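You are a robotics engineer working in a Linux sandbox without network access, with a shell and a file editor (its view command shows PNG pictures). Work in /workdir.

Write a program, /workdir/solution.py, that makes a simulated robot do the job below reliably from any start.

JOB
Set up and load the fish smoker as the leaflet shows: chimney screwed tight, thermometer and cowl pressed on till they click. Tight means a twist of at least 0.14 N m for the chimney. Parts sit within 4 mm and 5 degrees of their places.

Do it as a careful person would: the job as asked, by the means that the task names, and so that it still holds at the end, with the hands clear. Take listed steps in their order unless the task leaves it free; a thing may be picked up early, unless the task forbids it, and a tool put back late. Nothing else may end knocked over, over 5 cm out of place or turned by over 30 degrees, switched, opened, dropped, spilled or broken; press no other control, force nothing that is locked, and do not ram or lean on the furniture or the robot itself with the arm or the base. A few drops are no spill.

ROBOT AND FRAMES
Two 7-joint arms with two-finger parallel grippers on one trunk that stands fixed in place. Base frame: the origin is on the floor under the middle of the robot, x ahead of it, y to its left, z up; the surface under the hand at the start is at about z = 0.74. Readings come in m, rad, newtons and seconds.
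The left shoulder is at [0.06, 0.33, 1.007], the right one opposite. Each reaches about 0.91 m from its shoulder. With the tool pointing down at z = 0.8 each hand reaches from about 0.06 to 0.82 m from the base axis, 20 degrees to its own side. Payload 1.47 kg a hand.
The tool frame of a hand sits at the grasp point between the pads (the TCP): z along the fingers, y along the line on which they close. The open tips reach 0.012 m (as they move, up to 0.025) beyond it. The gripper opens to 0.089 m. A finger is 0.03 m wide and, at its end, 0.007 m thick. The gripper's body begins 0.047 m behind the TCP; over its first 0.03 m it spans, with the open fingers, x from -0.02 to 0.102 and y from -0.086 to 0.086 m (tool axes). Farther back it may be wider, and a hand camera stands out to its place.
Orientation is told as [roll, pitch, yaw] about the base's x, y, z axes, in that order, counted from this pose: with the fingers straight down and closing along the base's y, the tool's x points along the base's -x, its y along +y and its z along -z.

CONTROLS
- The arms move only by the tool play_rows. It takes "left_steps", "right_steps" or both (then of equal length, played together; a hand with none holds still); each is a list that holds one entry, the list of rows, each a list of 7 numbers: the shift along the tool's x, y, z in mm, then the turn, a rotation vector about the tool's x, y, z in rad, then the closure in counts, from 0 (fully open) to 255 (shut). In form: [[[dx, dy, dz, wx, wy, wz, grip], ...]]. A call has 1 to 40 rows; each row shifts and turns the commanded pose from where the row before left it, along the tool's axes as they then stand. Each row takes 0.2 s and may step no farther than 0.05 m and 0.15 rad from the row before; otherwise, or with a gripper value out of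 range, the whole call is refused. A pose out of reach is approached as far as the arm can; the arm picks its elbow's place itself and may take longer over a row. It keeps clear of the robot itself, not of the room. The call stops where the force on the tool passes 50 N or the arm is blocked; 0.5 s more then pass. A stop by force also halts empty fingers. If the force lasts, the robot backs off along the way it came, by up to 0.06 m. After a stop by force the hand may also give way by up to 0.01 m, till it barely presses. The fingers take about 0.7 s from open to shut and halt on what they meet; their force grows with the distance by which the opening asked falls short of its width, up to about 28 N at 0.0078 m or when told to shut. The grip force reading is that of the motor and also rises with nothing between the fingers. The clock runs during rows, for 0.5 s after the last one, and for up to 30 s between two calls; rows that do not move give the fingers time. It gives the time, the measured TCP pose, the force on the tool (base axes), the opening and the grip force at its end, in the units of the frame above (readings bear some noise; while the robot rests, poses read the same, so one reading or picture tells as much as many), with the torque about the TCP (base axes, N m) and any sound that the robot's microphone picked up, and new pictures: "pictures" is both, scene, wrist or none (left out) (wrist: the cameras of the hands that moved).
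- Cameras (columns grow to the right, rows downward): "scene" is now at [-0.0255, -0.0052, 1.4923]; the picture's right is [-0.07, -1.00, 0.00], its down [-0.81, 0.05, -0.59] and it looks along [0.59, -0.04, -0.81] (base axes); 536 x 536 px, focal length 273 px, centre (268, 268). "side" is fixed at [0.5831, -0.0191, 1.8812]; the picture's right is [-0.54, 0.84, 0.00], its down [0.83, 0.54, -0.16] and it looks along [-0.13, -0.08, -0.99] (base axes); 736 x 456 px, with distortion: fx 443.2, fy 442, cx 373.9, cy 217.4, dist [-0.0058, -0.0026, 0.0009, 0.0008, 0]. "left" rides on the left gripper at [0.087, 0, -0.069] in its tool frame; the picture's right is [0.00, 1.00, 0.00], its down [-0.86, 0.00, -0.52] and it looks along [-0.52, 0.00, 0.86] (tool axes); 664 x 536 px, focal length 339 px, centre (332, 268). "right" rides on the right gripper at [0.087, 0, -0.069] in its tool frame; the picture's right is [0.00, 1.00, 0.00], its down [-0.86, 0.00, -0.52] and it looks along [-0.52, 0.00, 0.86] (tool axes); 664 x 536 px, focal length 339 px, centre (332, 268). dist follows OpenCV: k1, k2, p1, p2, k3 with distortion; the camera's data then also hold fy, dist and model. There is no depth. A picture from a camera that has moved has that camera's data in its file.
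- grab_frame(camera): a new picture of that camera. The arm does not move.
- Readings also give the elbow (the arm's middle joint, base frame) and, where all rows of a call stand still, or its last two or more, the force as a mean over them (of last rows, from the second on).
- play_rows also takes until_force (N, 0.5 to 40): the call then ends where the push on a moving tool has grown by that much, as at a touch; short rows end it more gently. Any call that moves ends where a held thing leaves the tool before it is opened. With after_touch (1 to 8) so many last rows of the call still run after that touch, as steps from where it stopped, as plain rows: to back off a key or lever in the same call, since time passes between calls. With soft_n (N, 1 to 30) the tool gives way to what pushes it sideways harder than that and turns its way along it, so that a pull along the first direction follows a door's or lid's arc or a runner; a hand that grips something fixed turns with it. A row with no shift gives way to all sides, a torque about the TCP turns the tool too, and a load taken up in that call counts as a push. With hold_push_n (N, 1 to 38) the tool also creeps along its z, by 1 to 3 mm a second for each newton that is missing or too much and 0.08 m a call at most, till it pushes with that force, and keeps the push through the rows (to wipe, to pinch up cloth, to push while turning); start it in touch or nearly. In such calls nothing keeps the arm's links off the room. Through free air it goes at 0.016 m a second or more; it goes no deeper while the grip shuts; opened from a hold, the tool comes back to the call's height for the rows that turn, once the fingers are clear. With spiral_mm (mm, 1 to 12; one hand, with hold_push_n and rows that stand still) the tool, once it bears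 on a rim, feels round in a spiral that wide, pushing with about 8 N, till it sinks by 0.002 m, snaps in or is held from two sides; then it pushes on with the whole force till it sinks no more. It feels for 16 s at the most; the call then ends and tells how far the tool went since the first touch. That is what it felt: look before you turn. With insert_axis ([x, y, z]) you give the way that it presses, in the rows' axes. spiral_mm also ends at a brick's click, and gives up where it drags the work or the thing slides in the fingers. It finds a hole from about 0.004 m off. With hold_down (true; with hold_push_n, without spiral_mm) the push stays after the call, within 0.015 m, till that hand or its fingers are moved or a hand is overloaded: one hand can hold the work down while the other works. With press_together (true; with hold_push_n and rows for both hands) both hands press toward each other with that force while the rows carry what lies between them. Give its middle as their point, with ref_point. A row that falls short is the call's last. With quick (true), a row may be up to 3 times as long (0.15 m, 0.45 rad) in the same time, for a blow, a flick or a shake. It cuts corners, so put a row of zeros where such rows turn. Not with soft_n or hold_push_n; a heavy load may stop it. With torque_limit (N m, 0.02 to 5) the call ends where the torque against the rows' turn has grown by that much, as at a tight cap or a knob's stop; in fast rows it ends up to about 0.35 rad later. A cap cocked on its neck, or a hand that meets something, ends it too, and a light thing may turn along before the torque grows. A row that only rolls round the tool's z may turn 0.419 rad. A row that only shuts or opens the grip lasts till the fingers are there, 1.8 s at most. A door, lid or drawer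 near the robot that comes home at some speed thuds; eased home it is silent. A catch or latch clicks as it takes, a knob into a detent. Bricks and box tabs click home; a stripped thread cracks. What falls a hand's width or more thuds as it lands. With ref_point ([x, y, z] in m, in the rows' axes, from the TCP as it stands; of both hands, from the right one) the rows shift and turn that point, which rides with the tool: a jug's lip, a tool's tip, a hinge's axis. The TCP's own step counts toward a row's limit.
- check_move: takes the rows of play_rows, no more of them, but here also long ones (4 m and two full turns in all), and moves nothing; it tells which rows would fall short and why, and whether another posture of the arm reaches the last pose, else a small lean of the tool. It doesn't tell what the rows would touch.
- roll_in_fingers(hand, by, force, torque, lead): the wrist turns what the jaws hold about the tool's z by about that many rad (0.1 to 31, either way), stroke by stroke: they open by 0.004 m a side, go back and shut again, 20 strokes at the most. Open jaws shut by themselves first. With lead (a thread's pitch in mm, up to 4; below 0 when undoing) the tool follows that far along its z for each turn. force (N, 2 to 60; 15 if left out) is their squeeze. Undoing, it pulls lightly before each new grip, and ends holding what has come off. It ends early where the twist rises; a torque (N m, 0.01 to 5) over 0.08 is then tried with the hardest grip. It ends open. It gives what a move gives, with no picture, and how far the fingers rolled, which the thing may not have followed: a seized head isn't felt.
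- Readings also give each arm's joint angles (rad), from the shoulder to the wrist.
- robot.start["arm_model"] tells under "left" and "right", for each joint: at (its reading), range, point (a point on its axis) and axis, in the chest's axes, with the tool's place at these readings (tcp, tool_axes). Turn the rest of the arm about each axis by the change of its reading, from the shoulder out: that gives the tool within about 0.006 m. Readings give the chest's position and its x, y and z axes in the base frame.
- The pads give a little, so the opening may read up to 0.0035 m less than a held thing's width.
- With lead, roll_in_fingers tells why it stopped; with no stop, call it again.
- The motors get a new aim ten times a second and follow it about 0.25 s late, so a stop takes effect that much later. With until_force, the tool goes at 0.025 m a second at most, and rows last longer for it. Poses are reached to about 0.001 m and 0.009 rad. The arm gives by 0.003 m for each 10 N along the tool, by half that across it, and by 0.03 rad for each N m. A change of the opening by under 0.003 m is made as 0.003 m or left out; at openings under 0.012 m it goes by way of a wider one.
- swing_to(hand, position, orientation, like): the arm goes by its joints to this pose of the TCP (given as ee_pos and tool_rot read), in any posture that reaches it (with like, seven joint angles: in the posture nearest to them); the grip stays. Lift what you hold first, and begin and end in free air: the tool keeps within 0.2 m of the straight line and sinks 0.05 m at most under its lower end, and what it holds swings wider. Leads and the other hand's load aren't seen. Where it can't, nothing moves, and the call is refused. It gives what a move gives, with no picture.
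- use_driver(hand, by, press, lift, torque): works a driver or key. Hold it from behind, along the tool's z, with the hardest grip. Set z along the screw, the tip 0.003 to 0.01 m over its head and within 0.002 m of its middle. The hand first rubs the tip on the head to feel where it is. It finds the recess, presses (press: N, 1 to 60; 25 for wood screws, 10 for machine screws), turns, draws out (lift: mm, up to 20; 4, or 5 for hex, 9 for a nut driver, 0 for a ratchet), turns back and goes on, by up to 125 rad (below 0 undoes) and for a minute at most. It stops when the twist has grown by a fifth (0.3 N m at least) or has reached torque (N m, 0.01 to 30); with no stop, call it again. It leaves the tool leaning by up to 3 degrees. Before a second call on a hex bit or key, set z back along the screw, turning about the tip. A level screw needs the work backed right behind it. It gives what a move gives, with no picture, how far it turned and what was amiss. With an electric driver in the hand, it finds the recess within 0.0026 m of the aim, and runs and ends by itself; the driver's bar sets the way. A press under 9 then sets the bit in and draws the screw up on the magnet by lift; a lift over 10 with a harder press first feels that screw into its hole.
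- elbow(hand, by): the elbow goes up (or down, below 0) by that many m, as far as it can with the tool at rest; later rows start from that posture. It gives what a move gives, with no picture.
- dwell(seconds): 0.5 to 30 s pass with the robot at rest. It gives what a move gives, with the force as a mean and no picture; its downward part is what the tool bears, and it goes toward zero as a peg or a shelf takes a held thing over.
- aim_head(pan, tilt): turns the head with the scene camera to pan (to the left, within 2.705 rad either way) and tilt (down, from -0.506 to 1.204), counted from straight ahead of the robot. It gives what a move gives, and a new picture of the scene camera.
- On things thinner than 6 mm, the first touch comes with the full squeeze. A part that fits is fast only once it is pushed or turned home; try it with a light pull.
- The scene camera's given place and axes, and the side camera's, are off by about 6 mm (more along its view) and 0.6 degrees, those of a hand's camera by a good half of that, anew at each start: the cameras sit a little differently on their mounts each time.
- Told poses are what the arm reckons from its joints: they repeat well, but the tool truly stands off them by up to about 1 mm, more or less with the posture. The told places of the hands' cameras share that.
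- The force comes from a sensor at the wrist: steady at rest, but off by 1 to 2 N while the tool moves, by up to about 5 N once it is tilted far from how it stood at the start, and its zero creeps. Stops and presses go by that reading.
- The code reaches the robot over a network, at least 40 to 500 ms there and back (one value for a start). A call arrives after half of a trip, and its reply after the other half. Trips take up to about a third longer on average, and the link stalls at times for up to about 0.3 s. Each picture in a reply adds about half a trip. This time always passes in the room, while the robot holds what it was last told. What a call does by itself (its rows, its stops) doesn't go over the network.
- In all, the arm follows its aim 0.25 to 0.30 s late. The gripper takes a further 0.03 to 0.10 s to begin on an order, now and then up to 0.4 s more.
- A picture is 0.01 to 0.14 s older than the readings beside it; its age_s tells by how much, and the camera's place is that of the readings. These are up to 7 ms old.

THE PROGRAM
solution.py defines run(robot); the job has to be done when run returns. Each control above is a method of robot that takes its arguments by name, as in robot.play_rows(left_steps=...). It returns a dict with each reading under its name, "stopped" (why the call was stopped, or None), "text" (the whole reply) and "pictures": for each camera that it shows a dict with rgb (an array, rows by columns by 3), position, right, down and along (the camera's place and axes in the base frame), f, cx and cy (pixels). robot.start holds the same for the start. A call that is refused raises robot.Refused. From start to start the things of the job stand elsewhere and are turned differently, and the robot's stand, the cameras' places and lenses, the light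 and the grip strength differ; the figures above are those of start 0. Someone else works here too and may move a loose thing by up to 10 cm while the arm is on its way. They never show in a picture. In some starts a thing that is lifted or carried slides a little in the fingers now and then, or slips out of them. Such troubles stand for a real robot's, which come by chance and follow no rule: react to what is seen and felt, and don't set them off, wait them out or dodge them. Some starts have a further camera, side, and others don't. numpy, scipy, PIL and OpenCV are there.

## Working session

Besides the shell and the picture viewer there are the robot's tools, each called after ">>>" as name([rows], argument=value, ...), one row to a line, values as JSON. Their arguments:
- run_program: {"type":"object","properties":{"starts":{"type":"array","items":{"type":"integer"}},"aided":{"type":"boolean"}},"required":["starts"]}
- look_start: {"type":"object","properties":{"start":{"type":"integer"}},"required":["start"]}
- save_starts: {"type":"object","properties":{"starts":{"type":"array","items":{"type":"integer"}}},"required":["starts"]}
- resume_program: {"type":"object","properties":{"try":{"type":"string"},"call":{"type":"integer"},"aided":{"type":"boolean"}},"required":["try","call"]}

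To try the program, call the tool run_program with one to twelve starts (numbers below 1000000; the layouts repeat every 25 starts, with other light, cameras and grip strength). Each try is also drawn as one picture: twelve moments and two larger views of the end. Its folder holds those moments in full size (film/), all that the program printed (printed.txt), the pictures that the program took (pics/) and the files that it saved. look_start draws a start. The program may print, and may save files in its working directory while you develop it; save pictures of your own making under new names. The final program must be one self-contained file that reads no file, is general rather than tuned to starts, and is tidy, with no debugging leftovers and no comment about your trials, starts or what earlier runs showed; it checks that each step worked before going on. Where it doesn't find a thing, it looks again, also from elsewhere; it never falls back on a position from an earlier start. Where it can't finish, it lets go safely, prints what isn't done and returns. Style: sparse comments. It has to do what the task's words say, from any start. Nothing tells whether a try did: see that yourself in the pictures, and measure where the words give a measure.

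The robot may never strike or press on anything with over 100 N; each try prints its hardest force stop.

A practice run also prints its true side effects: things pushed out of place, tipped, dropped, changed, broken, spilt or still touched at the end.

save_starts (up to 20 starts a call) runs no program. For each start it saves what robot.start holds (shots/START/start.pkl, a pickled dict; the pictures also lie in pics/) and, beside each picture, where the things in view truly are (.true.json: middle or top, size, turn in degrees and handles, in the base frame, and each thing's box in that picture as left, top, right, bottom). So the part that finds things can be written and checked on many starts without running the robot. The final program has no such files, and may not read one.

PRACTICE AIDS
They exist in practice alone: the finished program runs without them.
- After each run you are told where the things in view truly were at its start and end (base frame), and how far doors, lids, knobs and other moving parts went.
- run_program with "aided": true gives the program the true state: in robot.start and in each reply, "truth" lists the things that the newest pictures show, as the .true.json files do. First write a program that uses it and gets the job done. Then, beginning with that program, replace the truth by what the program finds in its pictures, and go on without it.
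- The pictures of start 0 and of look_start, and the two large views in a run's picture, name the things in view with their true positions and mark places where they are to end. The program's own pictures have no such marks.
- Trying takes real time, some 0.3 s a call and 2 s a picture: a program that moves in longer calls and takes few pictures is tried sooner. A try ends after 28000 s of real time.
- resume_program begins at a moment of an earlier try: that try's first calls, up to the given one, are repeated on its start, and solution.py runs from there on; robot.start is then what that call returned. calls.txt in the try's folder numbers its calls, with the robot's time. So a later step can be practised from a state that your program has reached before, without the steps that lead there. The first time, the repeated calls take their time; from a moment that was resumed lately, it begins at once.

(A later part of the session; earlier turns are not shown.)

```bash
cd /workdir && cat src/40_parts.py src/60_plan.py
```

```text
# ---------------------------------------------------------------- the parts

def corners(a, b):
    return [(x * a, y * b) for x in (1, -1) for y in (1, -1)]


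def rod_shape(fish):
    ends = [line((0, y, z), (1.8, y, z), 0.45) for y, z in ((66.9, 3.7), (66.9, -3.8), (10.4, 24.6), (10.8, 3.9))]
    ends += [line((2.2, 57.5, 3.7), (2.2, 66, 3.7), 1.6), line((2.2, 12, 3.7), (2.2, 19, 3.7), 2.3)]
    return Shape([oblong(2.85, 10.4, 24.6, 1, 2), uprights(2.85, 10.4, 6, 22, 3), mirrored(np.vstack(ends)),
                  *[oblong(5.2, 1.1, 4.6, 0.4, 1.2, (0, y)) for y in (55, -55)]],
                 [block(2.3, 67, -3.9, 3.8), block(2.9, 10.6, 0, 24.8), *fish,
                  *[block(5.3, 1.15, -4.8, 4.7, (0, y)) for y in (55, -55)]])


BOX = Shape([oblong(119, 79, 54.7, 2), oblong(107, 67, 45, 2, 8),
             *[oblong(30.3, 35.3, 14.7, 1, 4, (x, 0)) for x in (31, -31)],
             mirrored(np.vstack([line((63, 36, 37.4), (75, 36, 37.4), 3), line((62, 37, 37.4), (62, 50, 37.4), 3),
                                 line((65, 56.2, 47), (80, 56.2, 47), 3), line((81, 40, 47), (81, 55, 47), 3)]))],
            [*walls(119, 79, 3, 0, 54.7), *walls(119, 79, 12, 0, 45), block(119, 79, 0, 7),
             *[block(9.5, 10.1, 0, 37.4, at) for at in corners(71.5, 46.1)]])
PAN = Shape([oblong(24.8, 29.7, 22, 4, 3), oblong(23.8, 28.7, 22, 4, 3), oblong(24.8, 29.7, 0.5, 4, 6)],
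            [block(24.8, 29.7, 0, 22)], wood, grid((-15, 0, 15), (-20, 0, 20), [20]))
PLATE = Shape([oblong(74.8, 49.8, 8.2, 3, 4), oblong(72.2, 47.4, 2.9, 5), oblong(19.7, 2.85, 25.8, 0.5, 2),
               uprights(19.7, 2.85, 8, 25, 3)],
              [block(74.8, 49.8, 0, 2.7), *walls(74.8, 49.8, 1, 0, 8.2), block(19.7, 2.85, 0, 25.8)])
SLOTS = (-80, -48, -16, 16, 48, 80)
NOTCH = np.vstack([line((4.75, 58.3, 110), (4.75, 63, 110), 2), line((3.25, 58.3, 99), (3.25, 58.3, 106), 2),
                   line((0, 58.3, 99), (3, 58.3, 99)), line((5, 58.3, 110), (16, 58.3, 110))])
CHAMBER = Shape([oblong(113, 73, 135, 1, 4), oblong(110, 70, 135, 1, 8), oblong(110, 70, 0, 1, 5),
                 uprights(113, 73, 12, 133, 8), uprights(110, 70, 2, 85, 5),
                 *[mirrored(NOTCH) + [x, 0, 0, 0, 0, 0] for x in SLOTS]],
                [*walls(113, 73, 3, 0, 135), *[block(110, 2.35, 89, 99, (0, y)) for y in (60.65, -60.65)],
                 *[block(7.5, 29.5, 100, 114, (x, 0)) for x in (120.5, -120.5)]])
SPRATS = rod_shape([block(8, 15, -80, 8, (0, y)) for y in (32, -32)])
SALMON = rod_shape([block(7, 13, -73, 7, (0, y)) for y in (34, -34)])
HOOKS = (np.arange(6) - 2.5) * 41
STAND = Shape([*[line((-124, y, 103.6), (124, y, 103.6)) for y in (58, 63, -58, -63)],
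               oblong(141, 166, 12.3, 12, 8, (0, -85))],
              [*[block(124.6, 2.5, 84, 94, (0, y)) for y in (60.5, -60.5)],
               *[block(3, 6, 0, 98, at) for at in corners(121.6, 60.5)],
               *(np.array(walls(140, 165, 6, 0, 12.3)) - 85 * Y), block(140, 165, 0, 4, (0, -85))],
              black, grid(HOOKS, (-6, 6), [116]))
PORT, COLLAR = (-64, 0), (68, 0)
LID = Shape([oblong(115, 75, 8.6, 2), oblong(8.8, 34.8, 37.6, 2, 3), ring(7.9, 21.3, 24, PORT), ring(3.9, 21.3, 16, PORT),
             ring(12.3, 18.3, 36, COLLAR), ring(9.1, 17.3, 24, COLLAR)],
            [block(115, 75, 0, 8.6), block(8.7, 34.5, 24, 39), block(7, 7, 0, 21, PORT), block(10, 10, 0, 17, COLLAR)])
BOARD = Shape([oblong(100, 30, 12, 3), ring(9, 46, 20, (-68, 0))], [block(100, 30, 0, 12), block(9, 9, 0, 46, (-68, 0))],
              wood, grid(range(-92, 93, 23), (-23, 23), [12]))
CHIMNEY = Round([(16.8, -26, -10), (14, -10, 12), (18, 12, 16), (14, 16, 26)],
                [(16.8, -26), (16.8, -10), (18, 12), (18, 16), (14, 26), (10, 26), (13.5, -26)],
                black, grid((-8, 8), (-8, 8), (-20, 0, 20)))
THERMOMETER = Round([(18.7, 8, 21.5), (2, -22, 8)], [(17.3, 8), (18.7, 9.3), (18.7, 20.5), (17.1, 22), (1.5, 22), (2, -22)],
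                    steel, grid((-11, 0, 11), (-11, 0, 11), [15]))
COWL = Round([(18.7, -14.5, -2), (12, -2, 4), (21, 4, 7), (12, 7, 10), (4, 10, 13)],
             [(18.7, -14.5), (18.7, -2), (21, 4), (21, 7)], brass, grid((-11, 0, 11), (-11, 0, 11), (-8, 5)))


class Grip:
    """A tool pose in a part's frame. The pads' middle line meets the point `at`, `bite` from their tips."""

    def __init__(self, at, yaw, lean, width, bite, floor=-np.inf, cost=0.0):
        T = tool(at, rad(yaw), rad(lean))
        T[2, 3] = max(at[2], floor + bite * np.cos(rad(lean)) + 16 * abs(np.sin(rad(lean))))
        self.pose = T @ pose(Z * (bite - tip_reach(width)))
        self.width, self.bite, self.cost = width, bite, cost


class Held:
    """The grip that a hand has on its load."""

    def __init__(self, hand):
        self.pose, self.width = inv(hand.load.local), hand.opening


def grips(at, yaws, leans, *shape, cost=0.0, **limits):
    return [Grip(at, yaw, lean, *shape, cost=cost + abs(lean) / 60 + (lean < 0) / 2, **limits) for yaw in yaws for lean in leans]


AROUND, LEANS = range(0, 360, 15), (0, 15, 25, 35, 45, 55, -15, -30)
PAN_GRIPS = (grips((0, 0, 17), (0, 180), LEANS[:3], 59.4, 6, floor=9.5)
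             + grips((0, 0, 17), (90, 270), LEANS[:3], 49.6, 6, floor=9.5))
PLATE_GRIPS = grips((0, 0, 17), (0, 180), LEANS, 8, 9, floor=6)
CHAMBER_GRIPS = [g for y in (71.5, -71.5) for g in grips((0, y, 125), (0, 180), LEANS[:3], 3, 10, floor=114)]
ROD_GRIPS = grips((0, 0, 18), (90, 270), LEANS, 6, 7.5)
LID_GRIPS = grips((0, 0, 31), (90, 270), LEANS, 17.4, 12, floor=13)
CHIMNEY_GRIPS = grips((0, 0, 21), AROUND, (0,), 28, 4)
THERMOMETER_GRIPS = grips((0, 0, 15), AROUND, (0, 15, 30, 45, 60, -15, -30, -45), 38, 7)
COWL_GRIPS = grips((0, 0, 5.5), AROUND, (0, 15, 30, -15), 42, 10)
CHIMNEY_HOLDS = [Grip((0, 0, -18), yaw, lean, 33.6, bite, cost=(10 - bite) / 8)
                 for yaw in AROUND for lean in range(75, 301, 15) for bite in (10, 5)]
THERMOMETER_HOLDS = [Grip((0, 0, z), yaw, lean, 4, 9, cost=-z / 20) for yaw in AROUND for lean in range(90, 271, 15)
                     for z in (-8, -12, -16) if z + 15.5 * abs(np.sin(rad(lean))) - 9 * np.cos(rad(lean)) < 4]
COWL_HOLDS = [Grip((0, 0, -12), yaw, lean, 37.4, 7) for yaw in AROUND for lean in range(90, 271, 15)]


class Part:
    """A thing of the job. Its pose is kept relative to what carries it: a hand, another part, or the table.
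    It waits `floor` above the table, enters its seat from `rise` above it (or from there and one of the `slants`
    aside), is measured last at `near`, and has gone in when it rests less than `proud` above it."""

    def __init__(self, name, shape, grips=(), holds=(), turns=2, floor=0, rise=0, near=15, proud=3, slants=(),
                 spread=(8, 8, 3, 1, 1, 5)):
        self.name, self.shape, self.grips, self.holds = name, shape, grips, holds
        self.floor, self.rise, self.near, self.proud, self.slants, self.spread = floor, rise, near, proud, slants, spread
        self.round = isinstance(shape, Round)
        self.turns = [flat(0, 0, 0, 2 * np.pi * i / turns) for i in range(turns)]
        self.on = self.local = self.base = self.place = None
        self.done, self.failed = False, []

    @property
    def pose(self):
        return self.local if self.on is None else self.on.pose @ self.local

    @property
    def seat(self):
        return self.place if self.base is None else self.base.pose @ self.place

    @contextlib.contextmanager
    def bound_for(self, T):
        """Lets a free place stand in for the seat."""
        kept, self.base, self.place = (self.base, self.place), None, T
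        try:
            yield
        finally:
            self.base, self.place = kept

    def above(self, height, aside=0.0):
        return shifted(self.seat @ pose(aside * X), height * Z)

    def set(self, T, on):
        self.on, self.local = on, T if on is None else inv(on.pose) @ T

    def level(self):
        """Sets a seated part upright at its known height."""
        if self.base:
            self.base.level()
        self.set(flat(*self.pose[:2, 3], self.seat[2, 3] if self.base else TABLE, yaw_of(self.pose)), self.on)

    def balls(self, T):
        skin = self.shape.skin()
        return np.c_[apply(T, skin[:, :3]), skin[:, 3]]

    def misfit(self):
        """How far the part is from its seat, in mm and degrees."""
        off = inv(self.seat) @ self.pose
        turn = angle(off[:3, 2], Z) if self.round else min(norm(rotvec(off @ T)) for T in self.turns)
        return norm(off[:3, 3]), np.degrees(turn)


# ---------------------------------------------------------------- planning

HOVER, CLEAR, GAP, RELEASE = 65.0, 42.0, 5.0, 3.0
CLUTTER = Shape([oblong(1000, 1000, 55)], [block(1000, 1000, 0, 55)]), pose(TABLE * Z)


def backed(poses, by):
    return poses @ pose(-Z * by)


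def sweep(a, b, long_way, bend):
    """Poses from a to b, turning about the vertical the short or the long way, on a path bent aside."""
    whole = Rotation.from_matrix(b[:3, :3] @ a[:3, :3].T)
    spin = wrap(2 * np.arctan2(*whole.as_quat()[2:]))
    tilt = (Rotation.from_rotvec(-spin * Z) * whole).as_rotvec()
    spin -= long_way * np.copysign(2 * np.pi, spin)
    way = b[:3, 3] - a[:3, 3]
    n = 2 + int(max((norm(way) + 2 * norm(bend)) / 35, np.hypot(spin, norm(tilt)) / 0.135))
    return np.array([pose(a[:3, 3] + s * way + np.sin(np.pi * s) * bend, s * spin * Z) @ pose(turn=s * tilt)
                     @ pose(turn=a[:3, :3]) for s in np.linspace(0, 1, n)])


def route(chain, start, goal, balls, things):
    """A low, clear way: straight up, across above any small thing that is not known, straight down.
    At the edge of the reach it leaves the last of the climb till it is under way."""
    def clear(path):
        return clearance(path, balls, [*things, CLUTTER]).min() > 10

    inward = unit((chain.shoulder - (start[:3, 3] + goal[:3, 3]) / 2) * [1, 1, 0])
    for bend, long_way in itertools.product((0, 70, 150), (False, True)):
        for level in np.arange(min(goal[2, 3], 950), 1200, 15):
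            a, b = [shifted(T, Z * max(0, level - T[2, 3])) for T in (start, goal)]
            path = sweep(a, b, long_way, bend * inward)
            if clear(path):
                for _ in range(5):
                    if np.isfinite(chain.solve(path[int(path[0, 2, 3] <= start[2, 3]):])[1]).all():
                        return [*path, goal]
                    path[:, 2, 3] -= min(15, path[0, 2, 3] - start[2, 3]) * np.maximum(1 - np.arange(len(path)) / 3, 0)
                    if not clear(path):
                        break
                break
    return None


def rate(chain, poses, widths, things, back, margin=0.0):
    """The cost of working at each pose, infinite where it is out of reach, or blocked on the way back or up."""
    room = np.full(len(poses), np.inf)
    ways = [(by, 0) for by in (0, 15, 30) if by < back] + list(itertools.product({0, back}, (0, 12, 25, 45, 70, 100, 140)))
    for width, (by, up) in itertools.product(set(widths), ways):
        mine = (np.array(widths) == width) & (room > margin)
        if mine.any():
            room[mine] = np.minimum(room[mine], clearance(shifted(backed(poses[mine], by), up * Z), gripper_balls(width), things))
    cost, free = np.full(len(poses), np.inf), room > margin
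    if free.any():
        reach = chain.solve(np.vstack([poses[free], backed(poses[free], back)]))[1].reshape(2, -1).mean(0)
        cost[free] = 5 / (room[free] + 0.5) + reach
    return cost
```

```bash
cd /workdir && cat src/65_find.py src/70_job.py
```

```text
# ---------------------------------------------------------------- finding

FOUND = 0.33


def likeness(views, shape, T, score):
    return score + (0.3 * (tint(views, shape.colour, apply(T, shape.marks)) - 0.5) if shape.colour else 0)


def best_fit(views, shape, T, spreads, others, pivot=np.eye(4)):
    """Fits within each spread in turn; a wider one counts only where it fits clearly better."""
    fits = [fit(views, shape, T, spread, others, pivot) for spread in spreads]
    return max(fits, key=lambda found: found[1] + 0.06 * (found is fits[0]))


def find_upright(atlas, part, level, twins):
    """The best pose of a part that stands on the level, away from its twins, and how well it fits."""
    guesses = atlas.guess_upright(part.shape, level, 4 + len(twins)) + ([] if part.local is None else [part.pose])
    guesses = [T for T in guesses if all(norm(T[:2, 3] - twin[:2, 3]) > 35 for twin in twins)]
    if len(part.turns) == 1:
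        guesses += [T @ flat(0, 0, 0, np.pi) for T in guesses]
    fits = [fit(atlas.views, part.shape, T, part.spread) for T in guesses]
    return max([(T, likeness(atlas.views, part.shape, T, score)) for T, score in fits], key=second, default=(None, 0))


def find_round(views, part, centre, things):
    """The best pose of a turned part that lies near the centre and rests on something, and how well it fits."""
    def judged(T, spread):
        T, score = fit(views, part.shape, T, spread, things)
        room = clearance(T, part.balls(np.eye(4)), things)[0]
        return T, likeness(views, part.shape, T, score) - 0.02 * max(0, abs(room) - 4)

    fits = [judged(T, (4, 4, 4, 12, 12, 0)) for T in guess_round(views, part.shape, centre, (24, 24, 21), 6)]
    return max([judged(T, (2, 2, 2, 5, 5, 0)) for T, _ in sorted(fits, key=second)[-3:]], key=second)


# ---------------------------------------------------------------- the scene and the plans

class Scene:
    def __init__(self, robot):
        self.state = {"sounds": set(), **robot.start}
        self.hands = [Hand(robot, self.state, name) for name in ("left", "right")]
        self.box = Part("fire box", BOX)
        self.stand, self.board = Part("rod stand", STAND, turns=1), Part("board", BOARD, turns=1)
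        self.pans = [Part("wood chip pan", PAN, PAN_GRIPS, floor=4, rise=60) for _ in range(2)]
        self.plate = Part("drip plate", PLATE, PLATE_GRIPS, floor=10, rise=35, spread=(8, 8, 8, 8, 8, 5))
        self.chamber = Part("smoke chamber", CHAMBER, CHAMBER_GRIPS, floor=4, rise=45)
        rod = dict(rise=125, proud=5, slants=(45, -45, 90, -90), spread=(7, 7, 1.5, 0.3, 2, 3))
        self.sprats = [Part("sprat rod", SPRATS, ROD_GRIPS, **rod) for _ in range(4)]
        self.salmon = [Part("salmon rod", SALMON, ROD_GRIPS, **rod) for _ in range(2)]
        self.lid = Part("smoker lid", LID, LID_GRIPS, turns=1, floor=4, rise=50)
        fitting = dict(turns=12, spread=(5, 5, 4, 8, 8, 0))
        self.chimney = Part("chimney", CHIMNEY, CHIMNEY_GRIPS, CHIMNEY_HOLDS, rise=45, near=20, proud=8, **fitting)
        self.thermometer = Part("thermometer", THERMOMETER, THERMOMETER_GRIPS, THERMOMETER_HOLDS, rise=60, near=38, proud=24, **fitting)
        self.cowl = Part("chimney cowl", COWL, COWL_GRIPS, COWL_HOLDS, rise=40, near=18, proud=9, **fitting)
        self.parts = [self.box, self.stand, self.board, *self.pans, self.plate, self.chamber, *self.sprats,
                      *self.salmon, self.lid, self.chimney, self.thermometer, self.cowl]
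        self.fences = []

    def other(self, hand):
        return self.hands[hand is self.hands[0]]

    def things(self, *but):
        return [(p.shape, p.pose) for p in self.parts if p.local is not None and p not in but]

    def obstacles(self, *but):
        return self.things(*but) + self.fences

    def locate(self, atlas, part):
        """Searches the overview for a part that stands upright; tells whether it was found."""
        twins = [p.pose for p in self.parts if p.shape is part.shape and p is not part and p.local is not None]
        T, score = find_upright(atlas, part, part.seat[2, 3] if part.done else TABLE + part.floor, twins)
        self.log("locate", part, atlas.views, T, score)
        if score < FOUND:
            return False
        if part.local is not None:
            if (part.done or len(part.turns) == 2) and T[:3, 0] @ part.pose[:3, 0] < 0:
                T = T @ flat(0, 0, 0, np.pi)
            if norm(T[:3, 3] - part.pose[:3, 3]) < 5 and angle(T[:3, 0], part.pose[:3, 0]) < rad(2):
                return True
        if part.done:
            part, T = self.box, T @ inv(part.pose) @ self.box.pose
        part.set(T if part.grips else flat(*T[:2, 3], TABLE, yaw_of(T)), None)
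        return True

    def patches(self, atlas, part):
        """Places round the board at which the colour of a fitting shows, the likeliest first."""
        places = np.dstack([atlas.places, np.full(atlas.places.shape[:2], TABLE)])
        x, y = np.moveaxis(atlas.places - self.board.pose[:2, 3], 2, 0)
        allowed = (x > -130) & (x < 300) & (np.abs(y) < 330) & (BOX.distance(apply(inv(self.box.pose), places)) > 5)
        centres = atlas.blobs(part.shape.colour, TABLE + 25, allowed, 5)
        rated = [(find_round(atlas.views, part, centre, self.things(part))[1], centre) for centre in centres]
        return [centre for score, centre in sorted(rated, key=first, reverse=True)[:3] if score > 0.15]

    def hang_rods(self, views):
        """The rods hang on the stand's hooks; those with the orange fish carry the salmon."""
        hooks = [self.stand.pose @ flat(x, 0, 98) for x in HOOKS]
        hooks.sort(key=lambda T: tint(views, orange, apply(T, grid((-5, 5), (-40, -28, 28, 40), (0, -20)))))
        for rod, T in zip(self.sprats + self.salmon, hooks):
            rod.set(T, self.stand)

    def fence_off(self):
        """The leaflet leans behind the fire box, and a wall stands to the right of the table."""
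        x, y = self.box.pose[:2, 3]
        self.fences = [(Shape([oblong(100, 330, 290)], [block(100, 330, -50, 290, (100, 0))]), pose((x + 125, y, TABLE), 0.42 * Y)),
                       (Shape([oblong(900, 100, 900)], [block(900, 100, 0, 900)]), pose((x, y - 650, TABLE)))]

    def way(self, hand, start, goal, opening, load=None, held=None):
        other = self.other(hand)
        balls = np.vstack([gripper_balls(opening), load.balls(held)]) if load else gripper_balls(opening)
        return route(hand.chain, start, goal, balls, self.obstacles(load) + [(Balls(gripper_balls(89)), other.post)])

    def picks(self, hand, part, grips):
        """The grips that this hand can take, cheapest first."""
        poses = np.array([part.pose @ g.pose for g in grips])
        cost = np.array([g.cost for g in grips]) + np.where(poses[:, 2, 2] < -0.45, 0, np.inf)
        for name, T in part.failed:
            cost += 3 * (name == hand.name) * np.maximum(1 - norm(rotvec(inv(T) @ poses), axis=1) / 0.6, 0)
        free = np.flatnonzero(np.isfinite(cost))
        if len(free):
            widths = [grips[i].width + 2 * GAP for i in free]
            cost[free] += rate(hand.chain, poses[free], widths, self.obstacles(part), HOVER)
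        return [(cost[i], grips[i]) for i in np.argsort(cost) if np.isfinite(cost[i])]

    def slants(self, part):
        """The ways by which the part slides into its seat freely."""
        skin, things = part.balls(np.eye(4)), self.things(part)
        return [0] + [x for x in part.slants if clearance(
            [part.above(part.near + s * (part.rise - part.near), s * x) for s in np.linspace(0, 1, 12)], skin, things).min() > 0.5]

    def puts(self, hand, part, grips):
        """The ways to seat the part with these grips: cost, grip, turn in the seat, and slant."""
        ways = list(itertools.product(grips, part.turns))
        poses = np.array([part.seat @ turn @ grip.pose for grip, turn in ways])
        cost = rate(hand.chain, poses, [grip.width + 2 * RELEASE for grip, _ in ways], self.obstacles(part), CLEAR)
        slants = self.slants(part)
        ways = [(c + 0.7 * bool(x), grip, turn, x) for c, (grip, turn) in zip(cost, ways) if np.isfinite(c) for x in slants]
        reach = hand.chain.solve([part.above(part.rise, x) @ turn @ grip.pose for _, grip, turn, x in ways])[1] if ways else []
        return sorted([(way[0] + c / 2, *way[1:]) for way, c in zip(ways, reach) if np.isfinite(c)], key=first)

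    def plan(self, part, hands=()):
        """The cheapest way to take the part to its seat: cost, hand and grip."""
        options = []
        for hand in hands or self.hands:
            picks = {grip: cost for cost, grip in self.picks(hand, part, part.grips)[:24]}
            if picks:
                options += [(cost + picks[grip], hand, grip, part.above(part.rise, x) @ turn @ grip.pose)
                            for cost, grip, turn, x in self.puts(hand, part, picks)]
        for cost, hand, grip, goal in sorted(options, key=first)[:12]:
            if self.way(hand, part.pose @ grip.pose, goal, grip.width, part, inv(grip.pose)):
                return cost, hand, grip
        return np.inf, None, None

    def meeting(self, giver, part, held):
        """Where the other hand can take a turned part along its axis: the giver's pose and the taker's grip."""
        taker, things = self.other(giver), self.obstacles(part)
        grips = [g for g in part.grips if g.pose[2, 2] < -0.999]
        n, wide = len(grips), grips[0].width + 2 * GAP
        aloft, jaws = pose(2000 * Z), Balls(gripper_balls(part.holds[0].width + 2 * RELEASE))
        room = np.min([clearance([aloft @ backed(g.pose, b) for g in grips], gripper_balls(wide), [(jaws, aloft @ backed(held, a))])
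                       for a, b in ((0, 0), (0, 25), (20, 0), (40, 0))], 0)
        pair = np.where(room > 1, 6 / (np.maximum(room, 0) + 2), np.inf)[(np.arange(n) - np.arange(n)[:, None]) % n]
        spins = np.array([flat(0, 0, 0, 2 * np.pi * i / n) for i in range(n)])
        axes = [axis for axis in directions(70) if axis[2] > -0.05 and axis[1] * taker.side > 0.2]
        best = np.inf, None, None
        for spot in self.board.pose[:3, 3] * Y + [(400, 0, 900), (380, 0, 980), (440, 0, 1050)]:
            for T in [along(spot, axis) for axis in axes]:
                crossing = giver.side * (spot[1] - backed(T @ spins @ held, 250)[:, 1, 3])
                gives = rate(giver.chain, T @ spins @ held, [89] * n, things, CLEAR) + np.maximum(crossing + 60, 0) / 30
                if np.isfinite(gives).any():
                    takes = rate(taker.chain, T @ spins @ grips[0].pose, [wide] * n, things, HOVER)
                    cost = gives[:, None] + takes + pair
                    i, j = np.unravel_index(cost.argmin(), cost.shape)
                    best = min(best, (cost[i, j], T @ spins[i] @ held, grips[(j - i) % n]), key=first)
            if best[0] < 4:
                break
        return best

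    def plan_handover(self, part, hands):
        """The cheapest grip by which one hand can pass a turned part to the other: cost, hand and grip."""
        options = [(cost + seat[0], hand, grip) for hand in hands
                   for seat in self.puts(self.other(hand), part, part.grips[:1])[:1]
                   for cost, grip in self.picks(hand, part, part.holds)[:8]]
        for cost, hand, grip in sorted(options, key=first):
            more, goal, _ = self.meeting(hand, part, grip.pose)
            if more < np.inf and self.way(hand, part.pose @ grip.pose, goal, grip.width, part, inv(grip.pose)):
                return cost + more + 3, hand, grip
        return np.inf, None, None

    def choose(self, part, hands):
        direct = self.plan(part, hands)
        return min(direct, self.plan_handover(part, hands), key=first) if part.holds and direct[0] > 6 else direct

    def stopover(self, part):
        """A free place on the stand's tray by way of which the part can get to its seat."""
        stood, best = (part.pose, part.on), (np.inf, None)
        height = 4 - part.shape.bounds[0][2]
        for x, y, yaw in grid((90, 30, -30), (-115, -190), np.arange(4) * np.pi / 4):
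            spot = self.stand.pose @ flat(x, y, height, yaw)
            if clearance(shifted(spot, 5 * Z), part.balls(np.eye(4)), self.things(part))[0] > 4.5:
                with part.bound_for(spot):
                    cost = self.plan(part)[0]
                if cost < best[0]:
                    part.set(spot, None)
                    best = min(best, (cost + self.plan(part)[0], spot), key=first)
                    part.set(*stood)
        return best[1]

    def pressing(self, part):
        """A hand, and the pose at which its shut fingertips rest on the middle of the fitting."""
        top, options = apply(part.seat, Z * part.shape.bounds[1][2]), []
        for hand, lean in itertools.product(self.hands, (0, 15)):
            edge = 12 if lean and part is self.thermometer else 0
            poses = np.array([tool(top, yaw, rad(lean)) @ pose((edge, 0, -tip_reach(0))) for yaw in rad(AROUND)])
            cost = rate(hand.chain, poses, [0] * len(poses), self.obstacles(part), CLEAR) + lean / 4
            options += [(c + 0.3 * norm(rotvec(inv(T) @ hand.pose)) + norm(T - hand.pose) / 500, hand, T) for c, T in zip(cost, poses)]
        cost, hand, T = min(options, key=first)
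        if cost == np.inf:
            raise Trouble(f"no hand can press on the {part.name}")
        return hand, T

    def viewpoints(self, point):
        """A hand, and poses from which it sees the point close up from three sides."""
        options = []
        for hand, back in itertools.product(self.hands, (80, 120)):
            yaws, leans = rad(grid(range(0, 360, 20), (0, 20))).T
            poses = backed(np.array([tool(point, *turn) for turn in zip(yaws, leans)]), back)
            cost = rate(hand.chain, poses, [89] * len(poses), self.obstacles(), 0, 10) + leans + back / 40
            total, chosen = 0, []
            for _ in range(3):
                i = cost.argmin()
                total, chosen = total + min(cost[i], 20), chosen + [i] * int(cost[i] < np.inf)
                cost = cost + 4 * np.maximum(1.9 - np.abs(wrap(yaws - yaws[i])), 0)
            options.append((total, hand, poses[chosen]))
        return min(options, key=first)[1:]

    def share(self, parts, base, places):
        """Gives each part one of the places, and sorts them so that none stands in the way of a later one."""
        if len(parts) == 1:
            parts[0].base, parts[0].place = base, places[0]
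            return parts
        costs = np.zeros((len(parts), len(places)))
        for (i, part), (j, place) in itertools.product(enumerate(parts), enumerate(places)):
            part.base, part.place = base, place
            costs[i, j] = min(self.plan(part)[0], 100)
        for i, j in zip(*linear_sum_assignment(costs ** 2)):
            parts[i].place = places[j]
        stood = {part: (part.pose, part.on) for part in parts}

        def cost_as_last(last):
            for part in parts:
                part.set(*stood[part] if part is last else (part.seat, base))
            return self.plan(last)[0]

        order = sorted(parts, key=cost_as_last, reverse=True)
        for part in parts:
            part.set(*stood[part])
        return order
```

```bash
cd /workdir && cat src/80_work.py src/90_run.py
```

```text
# ---------------------------------------------------------------- picking and placing

SEATED = (4, 4, 1, 0.3, 0.3, 2)


class Worker(Scene):
    def travel(self, hand, goal):
        path = self.way(hand, hand.pose, goal, hand.opening, hand.load, hand.load and hand.load.local)
        if path is None:
            raise Trouble(f"the {hand.name} hand has no clear way")
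        hand.follow(path)

    def park(self, hand):
        """Draws the hand up and in, and swings it to its rest from there."""
        hand.post = hand.rest
        if norm(hand.pose - hand.rest) < 5 and not hand.twisted():
            return
        wrist = (backed(hand.pose, 250)[:3, 3] - hand.chain.shoulder) * [1, 1, 0]
        inward = -unit(wrist) * max(0, norm(wrist) - 440)
        if norm((hand.pose - self.other(hand).pose)[:2, 3]) < 200:
            inward = inward + 130 * hand.side * Y
        high = shifted(hand.pose, inward + Z * max(0, 1070 - hand.pose[2, 3]))
        try:
            self.travel(hand, high)
        except Trouble:
            hand.play(hand.rows([shifted(backed(hand.pose, 20), 30 * Z), high], 20), until_force=10)
        hand.swing(hand.rest)

    def use(self, hand):
        self.park(self.other(hand))
        if hand.twisted():
            self.park(hand)

    def overview(self, shift):
        views = []
        for hand, (outer, inner) in zip(self.hands, ((280, 20), (-450, -170))):
            self.park(self.other(hand))
            self.park(hand)
            hand.open(89)
            shots = []
            for x, y, z, lean in ((500, outer, 1150, 30), (500, inner, 1150, 30), (430, inner, 1050, 25)):
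                self.travel(hand, tool(np.add((x, y, z), shift), 0, rad(lean)))
                shots.append(hand.picture())
            if hand.mount is None:
                hand.mount = find_mount([hand.robot.start["pictures"][hand.name], *map(first, shots)])
            views += [hand.view(*shot) for shot in shots]
        return views

    def survey(self, *fittings):
        """Finds the smoker, the parts that stand about and the fittings named; looks again for what does not show."""
        top = [part for part in (self.box, self.plate, self.chamber, self.lid) if part.done][-1:] or [self.box]
        standing = [self.stand, self.board, *self.pans, self.plate, self.chamber, self.lid]
        wanted = top + [part for part in standing if not part.done] + list(fittings)
        for shift in ((0, 0, 0), (-50, 50, 20), (40, 30, -25)):
            atlas = Atlas(self.overview(shift))
            wanted = [part for part in wanted if not (self.seek if part.round else self.locate)(atlas, part)]
            if self.stand not in wanted and self.salmon[0].local is None:
                self.hang_rods(atlas.views)
            if not wanted:
                return
        raise Trouble(f"the {wanted[0].name} is nowhere to be seen")

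    def seek(self, atlas, part):
        """Goes up close to patches of a fitting's colour till it is sure how the fitting lies."""
        known = [] if part.local is None else [part.pose[:3, 3]]
        best, part.local = (None, FOUND), None
        for centre in known + [c for c in self.patches(atlas, part) if all(norm(c - k) > 25 for k in known)]:
            hand, poses = self.viewpoints(centre)
            self.use(hand)
            views = self.tour(hand, poses)
            found = find_round(views, part, centre, self.things())
            self.log("study", part, views, *found)
            best = max(best, found, key=second)
            if best[1] > 0.5:
                with contextlib.suppress(Trouble):
                    self.refit(self.board, views, (4, 4, 0.5, 0.2, 0.2, 1.5))
                break
        part.set(best[0], None)
        return part.local is not None

    def refit(self, part, views, *spreads):
        T, score = best_fit(views, part.shape, part.pose, spreads, self.things(part, *[h.load for h in self.hands]))
        self.log("fit", part, views, T, score)
        if score < FOUND:
            raise Trouble(f"the {part.name} is not where it was")
        part.set(T, part.on)

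    def refit_held(self, hand, view):
        """Measures the load, which may have slid down or turned between the pads."""
        part = hand.load
        pads = frame(apply(hand.pose, Z * (tip_reach(hand.opening) - 8)), Z, hand.pose[:3, 1])
        if part.round:
            pads, spreads = hand.pose, [(2, 0.2, 2, 2, 4, 2), (5, 0.2, 7, 4, 12, 4)]
        else:
            roll = 4 if part is self.chamber else 0.3
            spreads = [(0.1, 0.05, 7, roll, 0.5, 0.3), (5, 0.15, 8, roll, 8, 0.4)]
        T, score = best_fit([view], part.shape, part.pose, spreads, self.things(part), inv(part.pose) @ pads)
        self.log("held", part, [view], T, score)
        if score < FOUND:
            raise Trouble(f"the {part.name} does not sit in the fingers as it should")
        part.set(T, hand)

    def inspect(self, hand, part, stop, *spreads):
        """Measures the part from the stop and from a pose beside it, whichever is nearer first."""
        asides = np.array([shifted(stop @ pose(v), 15 * Z) for v in (40 * Y, -40 * Y, -40 * X, 40 * X)])
        cost = rate(hand.chain, asides, [hand.opening] * 4, self.obstacles(), 0, 6)
        stops = [asides[cost.argmin()]] * int(cost.min() < np.inf) + [stop]
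        self.refit(part, self.tour(hand, stops[::-1] if norm(hand.pose - stop) < 5 else stops), *spreads)

    def tour(self, hand, stops):
        views = []
        for T in stops:
            if norm(hand.pose - T) > 1:
                self.travel(hand, T)
            views.append(hand.look())
        return views

    def grasp(self, hand, part, grip):
        goal = part.pose @ grip.pose
        hand.move(backed(goal, 40))
        short = hand.feel(goal, 6, 4)
        if short > max(2.5, grip.bite - 4):
            part.failed.append((hand.name, goal))
            hand.move(backed(goal, HOVER))
            raise Trouble(f"the fingers met something at the {part.name}")
        if self.state["stopped"]:
            hand.move(backed(hand.pose, 1.5))
        short = (inv(hand.pose) @ goal)[2, 3]
        hand.shut()
        self.log("grip", part, hand, short)
        if not max(grip.width - 4.5, 1.5) < hand.opening < grip.width + 2.5:
            part.failed.append((hand.name, goal))
            hand.open(grip.width + 2 * GAP)
            hand.move(backed(goal, HOVER))
            raise Trouble(f"the fingers missed the {part.name}")
        hand.load, hand.origin, hand.width = part, (part.pose, part.on), hand.opening
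        part.set(hand.pose @ pose(short * Z) @ inv(grip.pose), hand)

    def let_go(self, hand, on):
        part = hand.load
        if part.on is hand:
            part.set(part.pose, on)
        hand.open(hand.width + 2 * RELEASE + 2)
        hand.load = None
        hand.move(backed(hand.pose, CLEAR))

    def pick(self, part):
        """Takes the part up; gives the hand that can seat it, or None if there is none."""
        measured = None
        for _ in range(4):
            cost, hand, grip = self.choose(part, self.hands)
            if measured not in (None, hand):
                _, hand, grip = min((cost + 3, hand, grip), self.choose(part, [measured]), key=first)
            if hand is None:
                return None
            self.use(hand)
            hand.open(grip.width + 2 * GAP)
            hover = backed(part.pose @ grip.pose, HOVER)
            if measured is hand:
                self.travel(hand, hover)
                self.grasp(hand, part, grip)
                return self.hand_over(hand) if grip in part.holds else hand
            if part is self.lid and part.base:
                # The lid will hide the chamber from the hand that carries it.
                self.chamber.level()
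                self.inspect(hand, self.chamber, backed(part.seat @ grip.pose, HOVER), SEATED)
            self.inspect(hand, part, hover, part.spread)
            measured = hand
        raise Trouble(f"no hand suits the {part.name}")

    def hand_over(self, giver):
        part, taker = giver.load, self.other(giver)
        _, goal, grip = self.meeting(giver, part, inv(part.local))
        if goal is None:
            raise Trouble(f"the hands cannot meet with the {part.name}")
        self.travel(giver, goal)
        giver.post = goal
        self.refit_held(giver, giver.look())
        taker.open(grip.width + 2 * GAP)
        self.travel(taker, backed(part.pose @ grip.pose, HOVER))
        taker.move(backed(part.pose @ grip.pose, 35))
        view = taker.look()
        T, score = fit([view], part.shape, part.pose, (3, 3, 2, 2, 2, 0), [(Balls(gripper_balls(giver.opening)), giver.pose)])
        self.log("fit", part, [view], T, score)
        if score > FOUND:
            part.set(T, giver)
        self.grasp(taker, part, grip)
        taker.origin, taker.post = (pose(giver.origin[0][:3, 3] + 10 * Z), None), taker.pose
        self.let_go(giver, None)
        self.park(giver)
        taker.post = taker.rest
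        return taker

    def measure(self, hand, views):
        """Measures the load and the part that takes it."""
        part = hand.load
        views.append(hand.look())
        self.refit_held(hand, views[-1])
        if part.base and part is not self.lid:
            part.base.level()
            self.refit(part.base, views, SEATED)

    def carry(self, hand):
        """Carries the load to the entry of its seat; gives its turn in the seat and the slant of the way in."""
        part = hand.load
        for _, _, turn, slant in self.puts(hand, part, [Held(hand)]):
            goal = part.above(part.rise, slant) @ turn @ inv(part.local)
            path = self.way(hand, hand.pose, goal, hand.opening, part, part.local)
            if path:
                hand.follow(path)
                return turn, slant
        raise Trouble(f"the {part.name} has no way to its place")

    def lower(self, hand):
        """Takes the load to its seat and down till it rests; tries to either side where it catches on an edge."""
        part, views = hand.load, []
        turn, slant = self.carry(hand)
        self.measure(hand, views)
        hand.move(*[T @ turn @ inv(part.local) for T in (part.above(part.rise, slant), part.above(part.near))], step=20)
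        for x, y in ((0, 0), (0, 0), (0, 2), (0, -2), (2, 0), (-2, 0)):
            self.measure(hand, views)
            aim, views = part.seat @ pose((x, y, 0)) @ turn @ inv(part.local), []
            hand.move(shifted(aim, (part.near - 2) * Z))
            hand.feel(shifted(aim, -6 * Z), 10 if part.round else 6, 1.2)
            self.log("down", part, hand, aim)
            if not hand.holds():
                raise Trouble(f"the {part.name} left the fingers")
            if hand.pose[2, 3] - aim[2, 3] < part.proud:
                return
            hand.move(shifted(aim, (part.near + 3) * Z))
        raise Trouble(f"the {part.name} does not go down into its place")

    def set_down(self, hand, T, on):
        part = hand.load
        with part.bound_for(T):
            turn, _ = self.carry(hand)
            hand.move(part.above(part.near + 5) @ turn @ inv(part.local), step=20)
            hand.feel(part.above(-20) @ turn @ inv(part.local), 6, 1.5)
        self.let_go(hand, on)

    def empty(self, hand):
        """Stands the load where it came from, or failing that on whatever is below it."""
        hand.play(hand.still(4))
        if hand.holds():
            try:
                return self.set_down(hand, *hand.origin)
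            except Trouble:
                if hand.load and hand.holds():
                    hand.feel(shifted(hand.pose, -350 * Z), 6, 4)
        if hand.load:
            self.let_go(hand, None)


# ---------------------------------------------------------------- the job

TWIST = 0.21


class Job(Worker):
    def screw(self, hand):
        """Runs the chimney down its thread, then turns on in small steps till the wrist bears the twist."""
        part = hand.load
        part.set(part.pose, part.base)
        for _ in range(3):
            if hand.call("roll_in_fingers", hand=hand.name, by=30, force=20, torque=TWIST, lead=2):
                break
            self.log("roll", part, self.state["fingers rolled"], hand.pose[:3, 3])
        self.log("roll", part, self.state["fingers rolled"], hand.pose[:3, 3], self.state["stopped"])
        part.set(part.seat, part.base)
        idle = hand.read("wrist_torque")[2]
        hand.shut()
        for _ in range(45):
            hand.play([[0, 0, 0, 0, 0, 0.015, hand.grip]] + hand.still(2))
            self.log("twist", part, round(hand.read("wrist_torque")[2] - idle, 2))
            if hand.read("wrist_torque")[2] - idle > TWIST - 0.02:
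                return
        raise Trouble("the chimney does not come tight")

    def press(self, part):
        """Presses on the fitting with the shut fingertips till it clicks; gives the hand that did it."""
        hand, goal = self.pressing(part)
        self.use(hand)
        hand.shut()
        self.travel(hand, shifted(goal, 28 * Z))
        for force in (30, 38):
            hand.feel(shifted(goal, -40 * Z), force, 1.5, soft_n=3)
            self.log("down", part, hand, goal)
            if self.state["sounds"] & {"snap", "click"}:
                break
        hand.move(shifted(goal, CLEAR * Z))
        if not self.state["sounds"] & {"snap", "click"}:
            raise Trouble(f"the {part.name} does not click")
        part.set(part.seat, part.base)
        return hand

    def check(self, hand, part):
        if part.round:
            hand.open(60)
        self.inspect(hand, part, hand.pose, (2, 2, 1, 1, 1, 2), (5, 5, 10, 6, 6, 4))
        off, turned = part.misfit()
        self.log("misfit", part, part.misfit(), self.state['sounds'])
        if off > 4.5 or turned > 5:
            raise Trouble(f"the {part.name} sits {off:.1f} mm and {turned:.1f} degrees off")

    def fetch(self, part):
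        """Takes the part up, by way of a stopover where no single grip gets it to its seat."""
        hand = self.pick(part)
        spot = None if hand else self.stopover(part)
        if spot is not None:
            with part.bound_for(spot):
                hand = self.pick(part)
            if hand:
                self.set_down(hand, spot, None)
                hand = self.pick(part)
        if hand is None:
            raise Trouble(f"no grip takes the {part.name} to its place")
        return hand

    def seat(self, part):
        hand = self.fetch(part)
        self.state["sounds"] = set()
        self.lower(hand)
        if part is self.chimney:
            self.screw(hand)
        self.let_go(hand, part.base)
        if part in (self.thermometer, self.cowl):
            hand = self.press(part)
        self.check(hand, part)
        part.done = True

    def free_hands(self):
        for hand in self.hands:
            if hand.load:
                with contextlib.suppress(Trouble):
                    self.empty(hand)

    def deliver(self, part):
        for attempt in range(5):
            try:
                if attempt:
                    self.survey(*[part] * part.round)
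                return self.seat(part)
            except Trouble as trouble:
                print(f"Trying again: {trouble}.")
                self.free_hands()
        raise Trouble(f"the {part.name} does not get into its place")

    def fit_in(self, parts, base, places):
        for part in self.share(parts, base, places):
            self.deliver(part)

    def assemble(self):
        self.survey()
        self.fence_off()
        self.fit_in(self.pans, self.box, [flat(x, 0, 9.5) for x in (31, -31)])
        self.fit_in([self.plate], self.box, [flat(0, 0, 38)])
        self.fit_in([self.chamber], self.box, [flat(0, 0, 45)])
        self.fit_in(self.sprats, self.chamber, [flat(SLOTS[i], 0, 103) for i in (0, 2, 3, 5)])
        self.fit_in(self.salmon, self.chamber, [flat(SLOTS[i], 0, 103) for i in (1, 4)])
        collar_left = self.chamber.pose[:2, 0] @ (0.3, 1) > 0
        self.fit_in([self.lid], self.chamber, [flat(0, 0, 130, np.pi * collar_left)])
        self.survey(self.chimney, self.thermometer, self.cowl)
        self.fit_in([self.chimney], self.lid, [flat(*COLLAR, 35)])
        self.fit_in([self.thermometer], self.lid, [flat(*PORT, 13)])
        self.fit_in([self.cowl], self.chimney, [flat(0, 0, 30.5)])

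    def run(self):
        try:
            self.assemble()
        except Trouble as trouble:
            print(f"Giving up: {trouble}.")
            self.free_hands()
        for hand in self.hands[::-1]:
            with contextlib.suppress(Trouble):
                self.park(hand)
        left = [part.name for part in self.parts[3:] if not part.done]
        print("Not done: " + ", ".join(left) if left else "The smoker is set up and loaded.")


def run(robot):
    Job(robot).run()
```

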